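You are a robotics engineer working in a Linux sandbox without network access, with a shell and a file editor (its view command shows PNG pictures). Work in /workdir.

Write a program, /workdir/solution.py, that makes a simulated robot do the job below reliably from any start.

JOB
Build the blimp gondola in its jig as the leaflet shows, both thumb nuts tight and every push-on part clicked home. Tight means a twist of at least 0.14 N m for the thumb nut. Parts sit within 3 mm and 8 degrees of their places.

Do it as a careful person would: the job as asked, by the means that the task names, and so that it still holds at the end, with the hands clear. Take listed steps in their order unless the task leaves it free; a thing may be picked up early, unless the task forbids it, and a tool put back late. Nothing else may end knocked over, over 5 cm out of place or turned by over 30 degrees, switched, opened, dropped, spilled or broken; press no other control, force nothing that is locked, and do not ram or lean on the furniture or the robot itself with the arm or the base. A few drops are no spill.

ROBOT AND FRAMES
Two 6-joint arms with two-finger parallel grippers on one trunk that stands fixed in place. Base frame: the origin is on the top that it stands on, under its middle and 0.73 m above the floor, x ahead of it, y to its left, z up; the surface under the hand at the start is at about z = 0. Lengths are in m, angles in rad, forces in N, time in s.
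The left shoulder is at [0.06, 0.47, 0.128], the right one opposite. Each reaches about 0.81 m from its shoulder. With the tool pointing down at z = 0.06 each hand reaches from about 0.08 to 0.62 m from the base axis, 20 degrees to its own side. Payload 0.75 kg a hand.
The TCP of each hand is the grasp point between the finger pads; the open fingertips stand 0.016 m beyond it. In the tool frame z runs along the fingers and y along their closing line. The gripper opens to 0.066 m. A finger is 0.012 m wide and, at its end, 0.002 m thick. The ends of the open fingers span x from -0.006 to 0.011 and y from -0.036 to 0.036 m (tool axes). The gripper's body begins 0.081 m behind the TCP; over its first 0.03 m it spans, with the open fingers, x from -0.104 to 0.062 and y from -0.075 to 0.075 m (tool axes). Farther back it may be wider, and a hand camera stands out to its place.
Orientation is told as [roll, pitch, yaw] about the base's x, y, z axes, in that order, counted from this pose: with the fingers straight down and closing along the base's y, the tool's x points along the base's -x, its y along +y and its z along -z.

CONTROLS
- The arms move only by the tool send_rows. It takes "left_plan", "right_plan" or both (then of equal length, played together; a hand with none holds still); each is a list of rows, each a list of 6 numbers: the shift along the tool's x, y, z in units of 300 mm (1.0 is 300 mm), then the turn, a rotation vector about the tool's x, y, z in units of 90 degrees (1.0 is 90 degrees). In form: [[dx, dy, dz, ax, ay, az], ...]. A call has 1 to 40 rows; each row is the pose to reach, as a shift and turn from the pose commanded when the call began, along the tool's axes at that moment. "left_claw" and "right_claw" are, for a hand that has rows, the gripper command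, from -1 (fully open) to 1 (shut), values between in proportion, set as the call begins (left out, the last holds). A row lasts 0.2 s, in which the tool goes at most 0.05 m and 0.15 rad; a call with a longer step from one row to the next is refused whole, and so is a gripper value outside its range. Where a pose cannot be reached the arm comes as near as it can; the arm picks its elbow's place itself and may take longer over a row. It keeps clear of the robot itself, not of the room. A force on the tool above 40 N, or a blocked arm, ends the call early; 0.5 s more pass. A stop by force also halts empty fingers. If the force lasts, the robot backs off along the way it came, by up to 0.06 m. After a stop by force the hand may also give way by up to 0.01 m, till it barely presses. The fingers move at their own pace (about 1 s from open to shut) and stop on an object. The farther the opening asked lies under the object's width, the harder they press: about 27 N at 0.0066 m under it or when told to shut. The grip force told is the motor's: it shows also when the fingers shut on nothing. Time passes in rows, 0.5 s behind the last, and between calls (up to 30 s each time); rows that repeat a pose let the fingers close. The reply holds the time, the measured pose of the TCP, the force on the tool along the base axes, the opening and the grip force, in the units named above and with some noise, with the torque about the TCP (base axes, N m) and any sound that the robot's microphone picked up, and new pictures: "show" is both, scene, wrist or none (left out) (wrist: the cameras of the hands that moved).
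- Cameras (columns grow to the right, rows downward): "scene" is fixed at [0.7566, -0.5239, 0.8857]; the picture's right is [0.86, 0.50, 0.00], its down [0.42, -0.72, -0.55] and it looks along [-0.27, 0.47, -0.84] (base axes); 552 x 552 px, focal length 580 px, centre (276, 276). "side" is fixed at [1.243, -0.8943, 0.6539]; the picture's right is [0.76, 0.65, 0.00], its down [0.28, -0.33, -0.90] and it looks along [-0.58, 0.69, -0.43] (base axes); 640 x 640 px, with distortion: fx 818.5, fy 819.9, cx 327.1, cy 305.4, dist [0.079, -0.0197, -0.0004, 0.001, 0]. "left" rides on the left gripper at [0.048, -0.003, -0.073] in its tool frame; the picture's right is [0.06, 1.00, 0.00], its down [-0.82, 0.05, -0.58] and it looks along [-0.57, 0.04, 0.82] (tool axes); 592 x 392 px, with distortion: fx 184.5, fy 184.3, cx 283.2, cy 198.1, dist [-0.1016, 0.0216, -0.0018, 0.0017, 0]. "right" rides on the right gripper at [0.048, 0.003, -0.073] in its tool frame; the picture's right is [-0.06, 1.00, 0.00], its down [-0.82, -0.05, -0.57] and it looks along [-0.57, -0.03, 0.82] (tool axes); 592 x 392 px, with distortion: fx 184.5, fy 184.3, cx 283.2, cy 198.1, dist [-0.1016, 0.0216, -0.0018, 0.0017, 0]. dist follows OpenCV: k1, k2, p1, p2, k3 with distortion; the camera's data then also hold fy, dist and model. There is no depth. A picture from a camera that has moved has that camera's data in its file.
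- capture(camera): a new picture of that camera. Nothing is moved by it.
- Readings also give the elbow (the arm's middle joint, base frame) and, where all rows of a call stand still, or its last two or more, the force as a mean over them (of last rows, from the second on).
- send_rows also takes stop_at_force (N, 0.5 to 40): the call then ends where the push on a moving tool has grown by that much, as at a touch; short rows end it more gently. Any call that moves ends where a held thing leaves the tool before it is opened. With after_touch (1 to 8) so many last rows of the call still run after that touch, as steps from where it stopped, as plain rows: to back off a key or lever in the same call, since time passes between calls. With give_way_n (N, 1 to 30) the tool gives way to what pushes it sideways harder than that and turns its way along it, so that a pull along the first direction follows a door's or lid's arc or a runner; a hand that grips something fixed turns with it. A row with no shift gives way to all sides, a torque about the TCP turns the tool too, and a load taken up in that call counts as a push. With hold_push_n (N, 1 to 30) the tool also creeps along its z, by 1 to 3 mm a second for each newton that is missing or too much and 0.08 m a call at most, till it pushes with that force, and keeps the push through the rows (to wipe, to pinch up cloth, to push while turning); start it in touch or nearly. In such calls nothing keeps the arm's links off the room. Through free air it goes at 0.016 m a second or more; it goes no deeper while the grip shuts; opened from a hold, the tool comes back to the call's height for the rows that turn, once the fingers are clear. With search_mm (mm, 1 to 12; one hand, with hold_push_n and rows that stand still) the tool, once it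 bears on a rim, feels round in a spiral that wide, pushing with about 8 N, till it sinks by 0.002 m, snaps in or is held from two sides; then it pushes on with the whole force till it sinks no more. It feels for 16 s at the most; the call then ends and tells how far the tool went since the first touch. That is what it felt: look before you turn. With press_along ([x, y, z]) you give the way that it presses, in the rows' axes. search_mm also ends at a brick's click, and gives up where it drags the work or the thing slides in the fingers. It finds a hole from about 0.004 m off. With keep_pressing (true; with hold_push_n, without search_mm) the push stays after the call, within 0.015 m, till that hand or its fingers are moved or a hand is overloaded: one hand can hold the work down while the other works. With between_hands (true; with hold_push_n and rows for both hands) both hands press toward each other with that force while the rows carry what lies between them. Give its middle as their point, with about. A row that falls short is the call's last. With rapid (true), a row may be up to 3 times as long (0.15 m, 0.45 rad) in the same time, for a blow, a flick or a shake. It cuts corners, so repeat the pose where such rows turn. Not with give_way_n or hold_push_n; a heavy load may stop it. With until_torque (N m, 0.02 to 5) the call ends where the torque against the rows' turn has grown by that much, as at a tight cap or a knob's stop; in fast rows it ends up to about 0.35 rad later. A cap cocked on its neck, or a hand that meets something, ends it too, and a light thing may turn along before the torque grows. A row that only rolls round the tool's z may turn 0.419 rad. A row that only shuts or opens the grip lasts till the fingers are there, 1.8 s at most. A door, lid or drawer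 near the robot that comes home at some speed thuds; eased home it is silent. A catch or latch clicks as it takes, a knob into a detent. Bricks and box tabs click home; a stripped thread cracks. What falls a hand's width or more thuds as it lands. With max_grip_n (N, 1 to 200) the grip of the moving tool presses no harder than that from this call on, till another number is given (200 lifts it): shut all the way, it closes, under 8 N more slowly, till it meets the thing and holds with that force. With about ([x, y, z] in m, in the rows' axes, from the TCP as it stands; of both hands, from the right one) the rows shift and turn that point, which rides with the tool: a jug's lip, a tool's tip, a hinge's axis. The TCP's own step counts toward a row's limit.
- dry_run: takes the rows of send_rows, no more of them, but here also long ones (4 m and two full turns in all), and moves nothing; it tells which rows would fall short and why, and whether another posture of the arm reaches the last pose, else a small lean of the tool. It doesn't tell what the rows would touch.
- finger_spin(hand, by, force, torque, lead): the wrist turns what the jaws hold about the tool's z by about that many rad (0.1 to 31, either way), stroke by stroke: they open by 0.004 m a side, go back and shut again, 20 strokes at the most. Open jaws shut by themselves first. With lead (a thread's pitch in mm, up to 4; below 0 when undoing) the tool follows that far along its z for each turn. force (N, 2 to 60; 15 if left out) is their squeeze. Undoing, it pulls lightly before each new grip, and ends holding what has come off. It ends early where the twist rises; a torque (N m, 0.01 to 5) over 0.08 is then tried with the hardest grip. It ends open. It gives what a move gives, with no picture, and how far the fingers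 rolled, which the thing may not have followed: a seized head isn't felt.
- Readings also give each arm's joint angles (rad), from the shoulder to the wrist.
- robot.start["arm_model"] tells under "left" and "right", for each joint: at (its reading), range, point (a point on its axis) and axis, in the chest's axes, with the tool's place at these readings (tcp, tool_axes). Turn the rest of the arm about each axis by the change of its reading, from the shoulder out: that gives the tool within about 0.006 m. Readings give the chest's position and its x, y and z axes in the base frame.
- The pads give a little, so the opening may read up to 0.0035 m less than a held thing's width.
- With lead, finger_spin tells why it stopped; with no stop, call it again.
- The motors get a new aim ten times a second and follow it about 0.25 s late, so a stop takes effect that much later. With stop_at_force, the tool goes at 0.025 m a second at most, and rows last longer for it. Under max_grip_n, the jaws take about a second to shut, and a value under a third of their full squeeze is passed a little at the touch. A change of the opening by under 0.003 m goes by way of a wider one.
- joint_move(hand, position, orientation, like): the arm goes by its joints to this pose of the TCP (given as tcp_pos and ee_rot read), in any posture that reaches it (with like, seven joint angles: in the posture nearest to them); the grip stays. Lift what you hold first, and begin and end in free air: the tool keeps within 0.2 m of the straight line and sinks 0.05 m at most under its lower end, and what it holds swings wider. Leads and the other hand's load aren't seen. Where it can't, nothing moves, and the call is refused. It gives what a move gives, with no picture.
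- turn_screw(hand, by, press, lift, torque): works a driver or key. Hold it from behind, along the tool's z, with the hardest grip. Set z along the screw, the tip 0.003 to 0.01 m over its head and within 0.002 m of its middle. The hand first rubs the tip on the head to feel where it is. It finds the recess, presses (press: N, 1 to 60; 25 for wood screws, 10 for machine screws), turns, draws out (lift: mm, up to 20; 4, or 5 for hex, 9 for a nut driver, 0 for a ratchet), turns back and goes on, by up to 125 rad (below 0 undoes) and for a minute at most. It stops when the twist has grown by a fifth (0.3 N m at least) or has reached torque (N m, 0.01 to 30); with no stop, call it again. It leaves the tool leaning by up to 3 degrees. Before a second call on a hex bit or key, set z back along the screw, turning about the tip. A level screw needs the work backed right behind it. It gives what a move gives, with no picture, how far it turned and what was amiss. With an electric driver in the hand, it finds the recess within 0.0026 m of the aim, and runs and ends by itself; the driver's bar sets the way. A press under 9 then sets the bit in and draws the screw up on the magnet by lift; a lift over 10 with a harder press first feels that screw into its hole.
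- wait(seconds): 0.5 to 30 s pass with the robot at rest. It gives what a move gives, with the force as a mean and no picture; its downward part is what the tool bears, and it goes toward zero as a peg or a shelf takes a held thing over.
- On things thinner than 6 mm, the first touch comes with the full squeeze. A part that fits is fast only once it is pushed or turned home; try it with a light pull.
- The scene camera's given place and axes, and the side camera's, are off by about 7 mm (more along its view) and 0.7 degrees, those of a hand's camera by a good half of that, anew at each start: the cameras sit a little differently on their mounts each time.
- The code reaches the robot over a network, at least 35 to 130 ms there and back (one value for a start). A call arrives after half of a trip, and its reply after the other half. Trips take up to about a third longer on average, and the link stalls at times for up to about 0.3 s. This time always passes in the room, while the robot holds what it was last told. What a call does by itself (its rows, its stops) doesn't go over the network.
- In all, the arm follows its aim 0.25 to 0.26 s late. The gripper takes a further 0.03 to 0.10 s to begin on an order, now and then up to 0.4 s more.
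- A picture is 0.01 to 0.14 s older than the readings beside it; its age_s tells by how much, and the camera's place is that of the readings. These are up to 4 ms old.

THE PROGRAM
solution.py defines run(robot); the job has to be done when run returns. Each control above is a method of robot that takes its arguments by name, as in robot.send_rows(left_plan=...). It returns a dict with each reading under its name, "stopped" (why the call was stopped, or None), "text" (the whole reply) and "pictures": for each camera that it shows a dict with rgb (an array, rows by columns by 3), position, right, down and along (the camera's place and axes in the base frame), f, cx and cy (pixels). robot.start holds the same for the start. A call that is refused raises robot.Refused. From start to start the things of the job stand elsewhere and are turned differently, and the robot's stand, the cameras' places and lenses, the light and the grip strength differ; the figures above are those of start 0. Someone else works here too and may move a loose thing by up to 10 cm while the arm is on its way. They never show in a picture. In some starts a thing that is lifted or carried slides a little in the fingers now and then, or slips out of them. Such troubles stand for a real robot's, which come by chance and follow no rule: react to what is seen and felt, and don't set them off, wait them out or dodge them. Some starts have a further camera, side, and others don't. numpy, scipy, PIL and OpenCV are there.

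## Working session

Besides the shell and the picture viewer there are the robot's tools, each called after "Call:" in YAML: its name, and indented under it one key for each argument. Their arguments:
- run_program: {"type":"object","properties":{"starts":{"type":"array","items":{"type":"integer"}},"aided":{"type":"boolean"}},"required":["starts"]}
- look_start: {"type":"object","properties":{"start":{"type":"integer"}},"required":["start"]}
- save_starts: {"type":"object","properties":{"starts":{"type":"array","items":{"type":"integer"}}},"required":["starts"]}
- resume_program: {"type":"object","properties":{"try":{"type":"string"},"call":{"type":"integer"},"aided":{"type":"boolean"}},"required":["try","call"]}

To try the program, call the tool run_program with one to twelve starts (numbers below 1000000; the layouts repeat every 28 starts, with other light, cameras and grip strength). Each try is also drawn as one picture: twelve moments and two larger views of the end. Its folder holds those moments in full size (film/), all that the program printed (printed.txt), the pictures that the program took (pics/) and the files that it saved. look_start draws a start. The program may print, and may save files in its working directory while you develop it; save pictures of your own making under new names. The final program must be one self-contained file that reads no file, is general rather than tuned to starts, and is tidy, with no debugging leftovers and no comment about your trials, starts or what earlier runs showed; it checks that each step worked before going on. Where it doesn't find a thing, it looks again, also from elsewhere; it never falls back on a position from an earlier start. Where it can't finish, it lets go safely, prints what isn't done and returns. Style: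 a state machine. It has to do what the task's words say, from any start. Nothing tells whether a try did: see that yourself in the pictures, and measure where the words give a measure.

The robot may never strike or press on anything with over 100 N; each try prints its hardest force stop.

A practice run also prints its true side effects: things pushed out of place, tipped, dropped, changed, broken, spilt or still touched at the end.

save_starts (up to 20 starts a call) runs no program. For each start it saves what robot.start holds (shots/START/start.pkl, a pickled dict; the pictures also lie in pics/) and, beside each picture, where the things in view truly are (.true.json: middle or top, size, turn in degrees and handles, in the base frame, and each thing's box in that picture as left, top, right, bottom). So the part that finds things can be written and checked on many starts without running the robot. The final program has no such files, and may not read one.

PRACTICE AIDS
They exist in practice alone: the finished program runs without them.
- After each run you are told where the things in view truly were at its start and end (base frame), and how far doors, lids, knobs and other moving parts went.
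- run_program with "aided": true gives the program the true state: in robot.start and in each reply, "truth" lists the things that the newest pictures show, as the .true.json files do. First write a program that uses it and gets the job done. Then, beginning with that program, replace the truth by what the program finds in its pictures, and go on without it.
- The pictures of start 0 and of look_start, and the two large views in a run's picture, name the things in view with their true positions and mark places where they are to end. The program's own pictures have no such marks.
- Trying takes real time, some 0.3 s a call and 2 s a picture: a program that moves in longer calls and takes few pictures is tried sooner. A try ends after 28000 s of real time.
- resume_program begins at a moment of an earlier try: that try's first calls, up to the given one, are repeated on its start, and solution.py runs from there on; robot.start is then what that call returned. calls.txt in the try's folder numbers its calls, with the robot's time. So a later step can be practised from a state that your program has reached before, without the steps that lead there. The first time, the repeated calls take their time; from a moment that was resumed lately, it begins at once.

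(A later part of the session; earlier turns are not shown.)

Call:
run_program:
  starts: [64,67,69,71,72,73,76,79,80,81,82,105]

```text
start 64: the program ran to its end; ended at 1664 s after 756 calls; force stops 0; side effects: none; picture: runs/043_start64/film.png
truly, at the start (base frame, m): gondola hull middle [0.562, -0.16, 0.029], turned 82.0 degrees; flight battery middle [0.405, -0.033, 0.01], turned -72.0 degrees; propeller duct middle [0.397, 0.167, 0.014], turned -62.0 degrees; ballast slug middle [0.509, -0.329, 0.015], turned 31.0 degrees; board spacer middle [0.335, -0.301, 0.008], turned 29.0 degrees; propeller duct middle [0.464, 0.417, 0.014], turned 52.0 degrees; ballast slug middle [0.574, -0.232, 0.015], turned -138.0 degrees; board spacer middle [0.257, -0.193, 0.008], turned 76.0 degrees; control board middle [0.225, -0.295, 0.005], turned -140.0 degrees; motor boom middle [0.637, 0.004, 0.011], turned -122.0 degrees; motor pod middle [0.371, 0.503, 0.021], turned 109.0 degrees; blimp propeller middle [0.519, 0.252, 0.011], turned 33.0 degrees; thumb nut middle [0.407, -0.372, 0.006], turned 144.0 degrees; motor pod middle [0.596, 0.25, 0.021], turned 176.0 degrees; blimp propeller middle [0.454, 0.262, 0.011], turned 42.0 degrees; thumb nut middle [0.613, -0.264, 0.006], turned 117.0 degrees
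truly, at the end (base frame, m): gondola hull middle [0.481, 0.06, 0.037], turned 90.0 degrees; flight battery middle [0.461, 0.06, 0.038], turned 90.0 degrees; propeller duct middle [0.526, 0.16, 0.07], turned -61.0 degrees; ballast slug middle [0.552, 0.072, 0.039], turned -166.0 degrees; board spacer middle [0.504, 0.059, 0.046], turned -137.0 degrees; propeller duct middle [0.527, -0.04, 0.07], turned 126.0 degrees; ballast slug middle [0.552, 0.047, 0.039], turned -9.0 degrees; board spacer middle [0.42, 0.06, 0.046], turned -75.0 degrees; control board middle [0.462, 0.059, 0.059], turned 90.0 degrees; motor boom middle [0.526, 0.06, 0.041], turned 90.0 degrees; motor pod middle [0.525, 0.16, 0.063], turned 65.0 degrees; blimp propeller middle [0.525, 0.16, 0.085], turned 90.0 degrees; thumb nut middle [0.504, 0.06, 0.062], turned 3.0 degrees; motor pod middle [0.526, -0.04, 0.063], turned -152.0 degrees; blimp propeller middle [0.526, -0.04, 0.085], turned 90.0 degrees; thumb nut middle [0.42, 0.06, 0.062], turned 145.0 degrees
The gondola is built.

start 67: the program ran to its end; ended at 1747 s after 792 calls; force stops 0; side effects: none; picture: runs/043_start67/film.png
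truly, at the start (base frame, m): gondola hull middle [0.491, -0.115, 0.029], turned 84.0 degrees; flight battery middle [0.403, -0.246, 0.01], turned 96.0 degrees; propeller duct middle [0.392, 0.186, 0.014], turned 21.0 degrees; ballast slug middle [0.637, -0.136, 0.015], turned -114.0 degrees; board spacer middle [0.511, -0.293, 0.008], turned 179.0 degrees; propeller duct middle [0.44, 0.497, 0.014], turned -30.0 degrees; ballast slug middle [0.695, -0.048, 0.015], turned 39.0 degrees; board spacer middle [0.406, -0.344, 0.008], turned -88.0 degrees; control board middle [0.644, -0.369, 0.005], turned -178.0 degrees; motor boom middle [0.679, 0.169, 0.011], turned -93.0 degrees; motor pod middle [0.609, 0.203, 0.021], turned -26.0 degrees; blimp propeller middle [0.655, 0.006, 0.011], turned 16.0 degrees; thumb nut middle [0.548, -0.332, 0.006], turned 125.0 degrees; motor pod middle [0.496, 0.272, 0.021], turned -167.0 degrees; blimp propeller middle [0.586, 0.451, 0.011], turned 8.0 degrees; thumb nut middle [0.649, -0.215, 0.006], turned 143.0 degrees
truly, at the end (base frame, m): gondola hull middle [0.48, 0.06, 0.037], turned 90.0 degrees; flight battery middle [0.461, 0.06, 0.038], turned -90.0 degrees; propeller duct middle [0.526, 0.159, 0.07], turned 21.0 degrees; ballast slug middle [0.551, 0.073, 0.039], turned -114.0 degrees; board spacer middle [0.42, 0.06, 0.046], turned 149.0 degrees; propeller duct middle [0.526, -0.04, 0.07], turned 120.0 degrees; ballast slug middle [0.551, 0.046, 0.039], turned 83.0 degrees; board spacer middle [0.504, 0.06, 0.046], turned 148.0 degrees; control board middle [0.462, 0.059, 0.059], turned 90.0 degrees; motor boom middle [0.525, 0.06, 0.041], turned 90.0 degrees; motor pod middle [0.526, 0.159, 0.063], turned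 -41.0 degrees; blimp propeller middle [0.525, 0.159, 0.085], turned -90.0 degrees; thumb nut middle [0.419, 0.06, 0.062], turned 150.0 degrees; motor pod middle [0.525, -0.04, 0.063], turned -76.0 degrees; blimp propeller middle [0.525, -0.04, 0.085], turned -90.0 degrees; thumb nut middle [0.503, 0.06, 0.062], turned 131.0 degrees
The gondola is built.

start 69: the program ran to its end; ended at 1557 s after 762 calls; force stops 0; side effects: none; picture: runs/043_start69/film.png
truly, at the start (base frame, m): gondola hull middle [0.488, -0.186, 0.029], turned 98.0 degrees; flight battery middle [0.658, -0.313, 0.01], turned 1.0 degrees; propeller duct middle [0.541, 0.355, 0.014], turned -102.0 degrees; ballast slug middle [0.446, -0.049, 0.015], turned 53.0 degrees; board spacer middle [0.482, -0.333, 0.008], turned -91.0 degrees; propeller duct middle [0.558, 0.235, 0.014], turned -72.0 degrees; ballast slug middle [0.526, -0.296, 0.015], turned -130.0 degrees; board spacer middle [0.446, -0.315, 0.008], turned 69.0 degrees; control board middle [0.658, -0.161, 0.005], turned 16.0 degrees; motor boom middle [0.676, 0.063, 0.011], turned 84.0 degrees; motor pod middle [0.344, 0.337, 0.021], turned -169.0 degrees; blimp propeller middle [0.569, 0.437, 0.011], turned 174.0 degrees; thumb nut middle [0.399, -0.034, 0.006], turned 25.0 degrees; motor pod middle [0.428, 0.467, 0.021], turned 47.0 degrees; blimp propeller middle [0.437, 0.168, 0.011], turned -160.0 degrees; thumb nut middle [0.371, -0.291, 0.006], turned 51.0 degrees
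truly, at the end (base frame, m): gondola hull middle [0.48, 0.06, 0.037], turned 90.0 degrees; flight battery middle [0.461, 0.06, 0.038], turned -90.0 degrees; propeller duct middle [0.525, -0.04, 0.07], turned -25.0 degrees; ballast slug middle [0.551, 0.073, 0.039], turned 104.0 degrees; board spacer middle [0.42, 0.06, 0.046], turned -105.0 degrees; propeller duct middle [0.526, 0.16, 0.07], turned -43.0 degrees; ballast slug middle [0.551, 0.047, 0.039], turned 163.0 degrees; board spacer middle [0.503, 0.06, 0.046], turned -81.0 degrees; control board middle [0.462, 0.06, 0.059], turned 90.0 degrees; motor boom middle [0.525, 0.06, 0.041], turned 90.0 degrees; motor pod middle [0.526, 0.16, 0.063], turned 176.0 degrees; blimp propeller middle [0.526, 0.16, 0.085], turned 90.0 degrees; thumb nut middle [0.419, 0.06, 0.062], turned 0.0 degrees; motor pod middle [0.525, -0.04, 0.063], turned 137.0 degrees; blimp propeller middle [0.525, -0.04, 0.085], turned -91.0 degrees; thumb nut middle [0.503, 0.06, 0.062], turned -92.0 degrees
The gondola is built.

start 71: the program ran to its end; ended at 1797 s after 812 calls; force stops 0; side effects: none; picture: runs/043_start71/film.png
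truly, at the start (base frame, m): gondola hull middle [0.465, -0.134, 0.029], turned 96.0 degrees; flight battery middle [0.445, -0.048, 0.01], turned -70.0 degrees; propeller duct middle [0.643, 0.426, 0.014], turned 68.0 degrees; ballast slug middle [0.463, -0.259, 0.015], turned 31.0 degrees; board spacer middle [0.558, -0.07, 0.008], turned 151.0 degrees; propeller duct middle [0.538, 0.243, 0.014], turned 91.0 degrees; ballast slug middle [0.267, -0.255, 0.015], turned 14.0 degrees; board spacer middle [0.289, -0.376, 0.008], turned -33.0 degrees; control board middle [0.577, -0.288, 0.005], turned 176.0 degrees; motor boom middle [0.618, 0.007, 0.011], turned 86.0 degrees; motor pod middle [0.428, 0.295, 0.021], turned 176.0 degrees; blimp propeller middle [0.652, 0.204, 0.011], turned -11.0 degrees; thumb nut middle [0.576, -0.381, 0.006], turned -143.0 degrees; motor pod middle [0.546, 0.422, 0.021], turned -114.0 degrees; blimp propeller middle [0.303, 0.333, 0.011], turned 122.0 degrees; thumb nut middle [0.693, -0.073, 0.006], turned -57.0 degrees
truly, at the end (base frame, m): gondola hull middle [0.48, 0.06, 0.037], turned 90.0 degrees; flight battery middle [0.462, 0.06, 0.038], turned 91.0 degrees; propeller duct middle [0.526, -0.041, 0.07], turned 8.0 degrees; ballast slug middle [0.552, 0.047, 0.039], turned -77.0 degrees; board spacer middle [0.419, 0.06, 0.046], turned 159.0 degrees; propeller duct middle [0.525, 0.16, 0.07], turned 106.0 degrees; ballast slug middle [0.551, 0.073, 0.039], turned -145.0 degrees; control board middle [0.461, 0.06, 0.059], turned 90.0 degrees; motor boom middle [0.525, 0.06, 0.041], turned 90.0 degrees; motor pod middle [0.525, 0.16, 0.063], turned 177.0 degrees; blimp propeller middle [0.525, 0.16, 0.085], turned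 -90.0 degrees; thumb nut middle [0.419, 0.06, 0.062], turned -122.0 degrees; motor pod middle [0.526, -0.04, 0.063], turned 81.0 degrees; blimp propeller middle [0.526, -0.04, 0.085], turned -90.0 degrees; thumb nut middle [0.503, 0.06, 0.062], turned -31.0 degrees; radio module middle [0.475, 0.06, 0.067], turned -90.0 degrees
Setback: the left arm was stopped: stopped in row 9 (left hand): the held thing left the tool; the commanded pose is now the measured one.
Setback: the boom isn't where it was.
The gondola is built.

start 72: the program ran to its end; ended at 1639 s after 784 calls; force stops 0; side effects: none; picture: runs/043_start72/film.png
truly, at the start (base frame, m): gondola hull middle [0.532, -0.149, 0.029], turned 91.0 degrees; flight battery middle [0.378, -0.245, 0.01], turned -55.0 degrees; propeller duct middle [0.646, 0.336, 0.014], turned -93.0 degrees; ballast slug middle [0.462, -0.292, 0.015], turned -100.0 degrees; board spacer middle [0.688, -0.207, 0.008], turned 154.0 degrees; propeller duct middle [0.514, 0.351, 0.014], turned 86.0 degrees; ballast slug middle [0.589, -0.325, 0.015], turned -5.0 degrees; board spacer middle [0.316, -0.22, 0.008], turned 120.0 degrees; control board middle [0.529, -0.319, 0.005], turned 7.0 degrees; motor boom middle [0.632, 0.095, 0.011], turned 115.0 degrees; motor pod middle [0.292, 0.365, 0.021], turned -3.0 degrees; blimp propeller middle [0.457, 0.455, 0.011], turned -111.0 degrees; thumb nut middle [0.485, -0.055, 0.006], turned 126.0 degrees; motor pod middle [0.561, 0.257, 0.021], turned -90.0 degrees; blimp propeller middle [0.667, 0.398, 0.011], turned -179.0 degrees; thumb nut middle [0.41, -0.039, 0.006], turned 169.0 degrees
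truly, at the end (base frame, m): gondola hull middle [0.48, 0.06, 0.037], turned 90.0 degrees; flight battery middle [0.462, 0.06, 0.038], turned -90.0 degrees; propeller duct middle [0.528, -0.04, 0.07], turned -92.0 degrees; ballast slug middle [0.552, 0.073, 0.039], turned -170.0 degrees; board spacer middle [0.503, 0.06, 0.046], turned 125.0 degrees; propeller duct middle [0.523, 0.16, 0.07], turned 73.0 degrees; ballast slug middle [0.552, 0.047, 0.039], turned -50.0 degrees; board spacer middle [0.419, 0.06, 0.046], turned 73.0 degrees; control board middle [0.461, 0.06, 0.059], turned 90.0 degrees; motor boom middle [0.525, 0.06, 0.041], turned 91.0 degrees; motor pod middle [0.523, 0.16, 0.063], turned -2.0 degrees; blimp propeller middle [0.523, 0.16, 0.085], turned 91.0 degrees; thumb nut middle [0.503, 0.06, 0.062], turned 133.0 degrees; motor pod middle [0.528, -0.04, 0.063], turned -8.0 degrees; blimp propeller middle [0.527, -0.04, 0.086], turned 91.0 degrees; thumb nut middle [0.419, 0.059, 0.062], turned 179.0 degrees
Setback: the left arm was stopped: stopped in row 8 (left hand): the held thing left the tool; the commanded pose is now the measured one.
Setback: the gyro isn't where it was.
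The gondola is built.

start 73: the program ran to its end; ended at 1581 s after 768 calls; force stops 0; side effects: none; picture: runs/043_start73/film.png
truly, at the start (base frame, m): gondola hull middle [0.595, -0.126, 0.029], turned 100.0 degrees; flight battery middle [0.534, -0.362, 0.01], turned -101.0 degrees; propeller duct middle [0.606, 0.229, 0.014], turned 32.0 degrees; ballast slug middle [0.428, -0.144, 0.015], turned 163.0 degrees; board spacer middle [0.399, -0.237, 0.008], turned 145.0 degrees; propeller duct middle [0.554, 0.412, 0.014], turned -38.0 degrees; ballast slug middle [0.653, -0.237, 0.015], turned -115.0 degrees; board spacer middle [0.432, -0.035, 0.008], turned 110.0 degrees; control board middle [0.319, -0.271, 0.005], turned 146.0 degrees; motor boom middle [0.676, 0.052, 0.011], turned 82.0 degrees; motor pod middle [0.594, 0.331, 0.021], turned 106.0 degrees; blimp propeller middle [0.599, 0.148, 0.011], turned -163.0 degrees; thumb nut middle [0.57, -0.203, 0.006], turned -103.0 degrees; motor pod middle [0.65, 0.466, 0.021], turned 149.0 degrees; blimp propeller middle [0.42, 0.364, 0.011], turned -174.0 degrees; thumb nut middle [0.441, -0.081, 0.006], turned 47.0 degrees
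truly, at the end (base frame, m): gondola hull middle [0.479, 0.061, 0.037], turned 90.0 degrees; flight battery middle [0.46, 0.06, 0.038], turned 90.0 degrees; propeller duct middle [0.525, -0.039, 0.07], turned -13.0 degrees; ballast slug middle [0.55, 0.074, 0.039], turned 95.0 degrees; board spacer middle [0.503, 0.06, 0.046], turned -20.0 degrees; propeller duct middle [0.523, 0.161, 0.07], turned -68.0 degrees; ballast slug middle [0.55, 0.048, 0.039], turned -38.0 degrees; board spacer middle [0.419, 0.061, 0.046], turned -142.0 degrees; control board middle [0.461, 0.06, 0.059], turned 90.0 degrees; motor boom middle [0.524, 0.061, 0.041], turned 90.0 degrees; motor pod middle [0.524, 0.161, 0.063], turned 91.0 degrees; blimp propeller middle [0.523, 0.161, 0.085], turned 90.0 degrees; thumb nut middle [0.418, 0.061, 0.062], turned -62.0 degrees; motor pod middle [0.525, -0.039, 0.063], turned 132.0 degrees; blimp propeller middle [0.525, -0.039, 0.086], turned -89.0 degrees; thumb nut middle [0.502, 0.061, 0.062], turned 68.0 degrees
The gondola is built.

start 76: the program ran to its end; ended at 1825 s after 803 calls; force stops 0; side effects: none; picture: runs/043_start76/film.png
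truly, at the start (base frame, m): gondola hull middle [0.498, -0.096, 0.029], turned -102.0 degrees; flight battery middle [0.574, -0.415, 0.01], turned -79.0 degrees; propeller duct middle [0.593, 0.243, 0.014], turned 66.0 degrees; ballast slug middle [0.539, -0.35, 0.015], turned 79.0 degrees; board spacer middle [0.452, -0.022, 0.008], turned -5.0 degrees; propeller duct middle [0.628, 0.39, 0.014], turned -74.0 degrees; ballast slug middle [0.525, -0.18, 0.015], turned -123.0 degrees; board spacer middle [0.639, -0.153, 0.008], turned -92.0 degrees; control board middle [0.308, -0.347, 0.005], turned -151.0 degrees; motor boom middle [0.647, 0.056, 0.011], turned 91.0 degrees; motor pod middle [0.682, -0.157, 0.021], turned -96.0 degrees; blimp propeller middle [0.448, 0.428, 0.011], turned 126.0 degrees; thumb nut middle [0.692, -0.059, 0.006], turned 106.0 degrees; motor pod middle [0.595, 0.32, 0.021], turned -136.0 degrees; blimp propeller middle [0.447, 0.198, 0.011], turned -71.0 degrees; thumb nut middle [0.608, -0.295, 0.006], turned -90.0 degrees
truly, at the end (base frame, m): gondola hull middle [0.48, 0.06, 0.037], turned 90.0 degrees; flight battery middle [0.461, 0.06, 0.038], turned -91.0 degrees; propeller duct middle [0.525, -0.041, 0.07], turned 81.0 degrees; ballast slug middle [0.551, 0.046, 0.039], turned -123.0 degrees; board spacer middle [0.42, 0.061, 0.046], turned 27.0 degrees; propeller duct middle [0.527, 0.16, 0.07], turned -88.0 degrees; ballast slug middle [0.552, 0.072, 0.039], turned -7.0 degrees; board spacer middle [0.503, 0.06, 0.046], turned 69.0 degrees; control board middle [0.462, 0.06, 0.059], turned 89.0 degrees; motor boom middle [0.525, 0.06, 0.041], turned 90.0 degrees; motor pod middle [0.526, 0.16, 0.063], turned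 23.0 degrees; blimp propeller middle [0.526, 0.16, 0.085], turned 90.0 degrees; thumb nut middle [0.503, 0.06, 0.062], turned 112.0 degrees; motor pod middle [0.525, -0.04, 0.063], turned -77.0 degrees; blimp propeller middle [0.525, -0.041, 0.085], turned -91.0 degrees; thumb nut middle [0.419, 0.06, 0.062], turned -34.0 degrees
The gondola is built.

start 79: the program ran to its end; ended at 740 s after 256 calls; force stops 0; side effects: none; picture: runs/043_start79/film.png
truly, at the start (base frame, m): gondola hull middle [0.489, -0.064, 0.029], turned 83.0 degrees; flight battery middle [0.438, -0.162, 0.01], turned 157.0 degrees; propeller duct middle [0.65, 0.311, 0.014], turned -13.0 degrees; ballast slug middle [0.676, -0.125, 0.015], turned 44.0 degrees; board spacer middle [0.591, 0.009, 0.008], turned 144.0 degrees; propeller duct middle [0.609, 0.206, 0.014], turned 90.0 degrees; ballast slug middle [0.548, -0.188, 0.015], turned -167.0 degrees; board spacer middle [0.696, -0.072, 0.008], turned -84.0 degrees; control board middle [0.52, -0.259, 0.005], turned -77.0 degrees; motor boom middle [0.681, 0.131, 0.011], turned 89.0 degrees; motor pod middle [0.435, 0.23, 0.021], turned -74.0 degrees; blimp propeller middle [0.355, 0.407, 0.011], turned -173.0 degrees; thumb nut middle [0.645, -0.294, 0.006], turned -22.0 degrees; motor pod middle [0.407, 0.483, 0.021], turned 92.0 degrees; blimp propeller middle [0.451, 0.402, 0.011], turned -122.0 degrees; thumb nut middle [0.385, -0.263, 0.006], turned -90.0 degrees
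truly, at the end (base frame, m): gondola hull middle [0.479, 0.111, 0.037], turned 90.0 degrees; flight battery middle [0.46, 0.111, 0.038], turned -90.0 degrees; propeller duct middle [0.65, 0.311, 0.014], turned -13.0 degrees; ballast slug middle [0.551, 0.097, 0.039], turned 88.0 degrees; board spacer middle [0.418, 0.11, 0.046], turned -156.0 degrees; propeller duct middle [0.609, 0.206, 0.014], turned 90.0 degrees; ballast slug middle [0.55, 0.123, 0.039], turned -121.0 degrees; board spacer middle [0.502, 0.111, 0.046], turned 67.0 degrees; control board middle [0.52, -0.259, 0.005], turned -77.0 degrees; motor boom middle [0.299, 0.341, 0.011], turned 135.0 degrees; motor pod middle [0.435, 0.23, 0.021], turned -74.0 degrees; blimp propeller middle [0.355, 0.407, 0.011], turned -173.0 degrees; thumb nut middle [0.645, -0.294, 0.006], turned -22.0 degrees; motor pod middle [0.407, 0.483, 0.021], turned 92.0 degrees; blimp propeller middle [0.451, 0.402, 0.011], turned -122.0 degrees; thumb nut middle [0.385, -0.263, 0.006], turned -90.0 degrees
Setback: the boom isn't where it was.
Setback: the fingers didn't come down beside the boom.
Setback: the fingers didn't come down beside the boom.
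Setback: the fingers didn't come down beside the boom.
Setback: the fingers didn't come down beside the boom.
Setback: the fingers didn't come down beside the boom.
Setback: the fingers didn't come down beside the boom.
Setback: the fingers didn't come down beside the boom.
Setback: the fingers didn't come down beside the boom.
Setback: the fingers didn't come down beside the boom.
Setback: the fingers didn't come down beside the boom.
Not done: boom, board, rear nut, front nut, fin, camera, gyro, radio, green pod, red pod, starboard duct, port duct, black propeller, orange propeller

start 80: the program ran to its end; ended at 1554 s after 750 calls; force stops 0; side effects: none; picture: runs/043_start80/film.png
truly, at the start (base frame, m): gondola hull middle [0.474, -0.1, 0.029], turned 94.0 degrees; flight battery middle [0.587, -0.353, 0.01], turned -127.0 degrees; propeller duct middle [0.542, 0.475, 0.014], turned 129.0 degrees; ballast slug middle [0.254, -0.289, 0.015], turned -4.0 degrees; board spacer middle [0.569, -0.216, 0.008], turned 140.0 degrees; propeller duct middle [0.428, 0.506, 0.014], turned 147.0 degrees; ballast slug middle [0.63, -0.169, 0.015], turned 94.0 degrees; board spacer middle [0.503, -0.369, 0.008], turned -84.0 degrees; control board middle [0.402, -0.269, 0.005], turned -93.0 degrees; motor boom middle [0.629, 0.128, 0.011], turned 120.0 degrees; motor pod middle [0.626, 0.416, 0.021], turned 104.0 degrees; blimp propeller middle [0.668, -0.075, 0.011], turned 117.0 degrees; thumb nut middle [0.444, -0.033, 0.006], turned 11.0 degrees; motor pod middle [0.485, 0.274, 0.021], turned 171.0 degrees; blimp propeller middle [0.555, 0.276, 0.011], turned -144.0 degrees; thumb nut middle [0.601, -0.027, 0.006], turned -102.0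 degrees
truly, at the end (base frame, m): gondola hull middle [0.48, 0.06, 0.037], turned 90.0 degrees; flight battery middle [0.461, 0.06, 0.038], turned 90.0 degrees; propeller duct middle [0.526, -0.04, 0.07], turned -51.0 degrees; ballast slug middle [0.551, 0.074, 0.039], turned -123.0 degrees; board spacer middle [0.42, 0.06, 0.046], turned 154.0 degrees; propeller duct middle [0.524, 0.16, 0.07], turned 103.0 degrees; ballast slug middle [0.551, 0.048, 0.039], turned 156.0 degrees; board spacer middle [0.503, 0.06, 0.046], turned 65.0 degrees; control board middle [0.461, 0.06, 0.059], turned 90.0 degrees; motor boom middle [0.525, 0.06, 0.041], turned 91.0 degrees; motor pod middle [0.524, 0.16, 0.063], turned 75.0 degrees; blimp propeller middle [0.524, 0.16, 0.085], turned -89.0 degrees; thumb nut middle [0.419, 0.06, 0.062], turned 15.0 degrees; motor pod middle [0.526, -0.039, 0.063], turned 36.0 degrees; blimp propeller middle [0.526, -0.039, 0.085], turned -89.0 degrees; thumb nut middle [0.503, 0.06, 0.062], turned -174.0 degrees
The gondola is built.

start 81: the program ran to its end; ended at 1543 s after 749 calls; force stops 0; side effects: none; picture: runs/043_start81/film.png
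truly, at the start (base frame, m): gondola hull middle [0.531, -0.153, 0.029], turned 113.0 degrees; flight battery middle [0.416, -0.025, 0.01], turned 168.0 degrees; propeller duct middle [0.549, 0.372, 0.014], turned 50.0 degrees; ballast slug middle [0.356, -0.087, 0.015], turned -18.0 degrees; board spacer middle [0.368, -0.33, 0.008], turned -17.0 degrees; propeller duct middle [0.289, 0.326, 0.014], turned -100.0 degrees; ballast slug middle [0.557, -0.253, 0.015], turned 134.0 degrees; board spacer middle [0.416, -0.322, 0.008], turned -18.0 degrees; control board middle [0.576, -0.357, 0.005], turned 88.0 degrees; motor boom middle [0.639, 0.044, 0.011], turned 78.0 degrees; motor pod middle [0.667, 0.501, 0.021], turned -168.0 degrees; blimp propeller middle [0.375, 0.152, 0.011], turned 164.0 degrees; thumb nut middle [0.685, -0.25, 0.006], turned -26.0 degrees; motor pod middle [0.642, 0.246, 0.021], turned -5.0 degrees; blimp propeller middle [0.419, 0.406, 0.011], turned 41.0 degrees; thumb nut middle [0.62, -0.3, 0.006], turned -155.0 degrees
truly, at the end (base frame, m): gondola hull middle [0.48, 0.06, 0.037], turned 90.0 degrees; flight battery middle [0.461, 0.059, 0.038], turned -90.0 degrees; propeller duct middle [0.526, -0.04, 0.07], turned 141.0 degrees; ballast slug middle [0.551, 0.073, 0.039], turned 34.0 degrees; board spacer middle [0.503, 0.059, 0.046], turned -170.0 degrees; propeller duct middle [0.524, 0.16, 0.07], turned -100.0 degrees; ballast slug middle [0.551, 0.047, 0.039], turned 76.0 degrees; board spacer middle [0.419, 0.059, 0.046], turned -152.0 degrees; control board middle [0.461, 0.06, 0.059], turned 90.0 degrees; motor boom middle [0.525, 0.06, 0.041], turned 91.0 degrees; motor pod middle [0.524, 0.16, 0.063], turned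 148.0 degrees; blimp propeller middle [0.524, 0.16, 0.085], turned 91.0 degrees; thumb nut middle [0.503, 0.06, 0.062], turned -50.0 degrees; motor pod middle [0.526, -0.04, 0.063], turned -3.0 degrees; blimp propeller middle [0.526, -0.04, 0.085], turned 89.0 degrees; thumb nut middle [0.419, 0.06, 0.062], turned -112.0 degrees
The gondola is built.

start 82: the program ran to its end; ended at 1653 s after 773 calls; force stops 0; side effects: none; picture: runs/043_start82/film.png
truly, at the start (base frame, m): gondola hull middle [0.489, -0.139, 0.029], turned 89.0 degrees; flight battery middle [0.621, -0.256, 0.01], turned -100.0 degrees; propeller duct middle [0.59, 0.484, 0.014], turned 93.0 degrees; ballast slug middle [0.341, -0.211, 0.015], turned 33.0 degrees; board spacer middle [0.397, -0.335, 0.008], turned -96.0 degrees; propeller duct middle [0.505, 0.33, 0.014], turned -80.0 degrees; ballast slug middle [0.628, -0.195, 0.015], turned 72.0 degrees; board spacer middle [0.29, -0.347, 0.008], turned -178.0 degrees; control board middle [0.535, -0.361, 0.005], turned -83.0 degrees; motor boom middle [0.646, 0.046, 0.011], turned -95.0 degrees; motor pod middle [0.576, 0.295, 0.021], turned 3.0 degrees; blimp propeller middle [0.465, -0.019, 0.011], turned -68.0 degrees; thumb nut middle [0.706, 0.097, 0.006], turned -168.0 degrees; motor pod middle [0.562, 0.234, 0.021], turned 61.0 degrees; blimp propeller middle [0.263, 0.323, 0.011], turned 150.0 degrees; thumb nut middle [0.458, -0.22, 0.006], turned 101.0 degrees
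truly, at the end (base frame, m): gondola hull middle [0.48, 0.06, 0.037], turned 90.0 degrees; flight battery middle [0.461, 0.06, 0.038], turned 90.0 degrees; propeller duct middle [0.525, 0.16, 0.07], turned 63.0 degrees; ballast slug middle [0.551, 0.073, 0.039], turned -78.0 degrees; board spacer middle [0.419, 0.059, 0.046], turned 144.0 degrees; propeller duct middle [0.525, -0.04, 0.07], turned 127.0 degrees; ballast slug middle [0.551, 0.047, 0.039], turned 130.0 degrees; board spacer middle [0.503, 0.059, 0.046], turned 43.0 degrees; control board middle [0.461, 0.059, 0.059], turned 90.0 degrees; motor boom middle [0.525, 0.06, 0.041], turned 90.0 degrees; motor pod middle [0.524, 0.16, 0.063], turned -11.0 degrees; blimp propeller middle [0.525, 0.16, 0.085], turned 91.0 degrees; thumb nut middle [0.503, 0.06, 0.062], turned 94.0 degrees; motor pod middle [0.526, -0.04, 0.063], turned 15.0 degrees; blimp propeller middle [0.526, -0.04, 0.085], turned -90.0 degrees; thumb nut middle [0.419, 0.06, 0.062], turned 61.0 degrees
The gondola is built.

start 105: the program ran to its end; ended at 1472 s after 696 calls; force stops 0; side effects: none; picture: runs/043_start105/film.png
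truly, at the start (base frame, m): gondola hull middle [0.406, -0.112, 0.029], turned -97.0 degrees; flight battery middle [0.47, -0.206, 0.01], turned 58.0 degrees; propeller duct middle [0.517, 0.354, 0.014], turned 97.0 degrees; ballast slug middle [0.629, -0.244, 0.015], turned 54.0 degrees; board spacer middle [0.561, -0.21, 0.008], turned 153.0 degrees; propeller duct middle [0.409, 0.392, 0.014], turned 4.0 degrees; ballast slug middle [0.458, -0.352, 0.015], turned 51.0 degrees; board spacer middle [0.35, -0.38, 0.008], turned 20.0 degrees; control board middle [0.267, -0.248, 0.005], turned -20.0 degrees; motor boom middle [0.634, 0.048, 0.011], turned 83.0 degrees; motor pod middle [0.358, 0.158, 0.021], turned 113.0 degrees; blimp propeller middle [0.259, 0.379, 0.011], turned -161.0 degrees; thumb nut middle [0.357, -0.302, 0.006], turned 99.0 degrees; motor pod middle [0.541, 0.422, 0.021], turned 110.0 degrees; blimp propeller middle [0.555, 0.131, 0.011], turned -75.0 degrees; thumb nut middle [0.504, -0.349, 0.006], turned -38.0 degrees
truly, at the end (base frame, m): gondola hull middle [0.43, 0.06, 0.037], turned 90.0 degrees; flight battery middle [0.411, 0.06, 0.038], turned 89.0 degrees; propeller duct middle [0.475, -0.04, 0.07], turned 97.0 degrees; ballast slug middle [0.501, 0.073, 0.039], turned 80.0 degrees; board spacer middle [0.369, 0.06, 0.046], turned -176.0 degrees; propeller duct middle [0.474, 0.16, 0.07], turned -27.0 degrees; ballast slug middle [0.501, 0.047, 0.039], turned -170.0 degrees; board spacer middle [0.452, 0.06, 0.046], turned 141.0 degrees; control board middle [0.411, 0.06, 0.059], turned 89.0 degrees; motor boom middle [0.475, 0.06, 0.041], turned 90.0 degrees; motor pod middle [0.475, 0.16, 0.063], turned 113.0 degrees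; blimp propeller middle [0.475, 0.16, 0.085], turned 117.0 degrees; thumb nut middle [0.453, 0.06, 0.062], turned -149.0 degrees; motor pod middle [0.475, -0.04, 0.063], turned 98.0 degrees; blimp propeller middle [0.474, -0.04, 0.085], turned -89.0 degrees; thumb nut middle [0.369, 0.061, 0.062], turned -2.0 degrees
The gondola is built.
```

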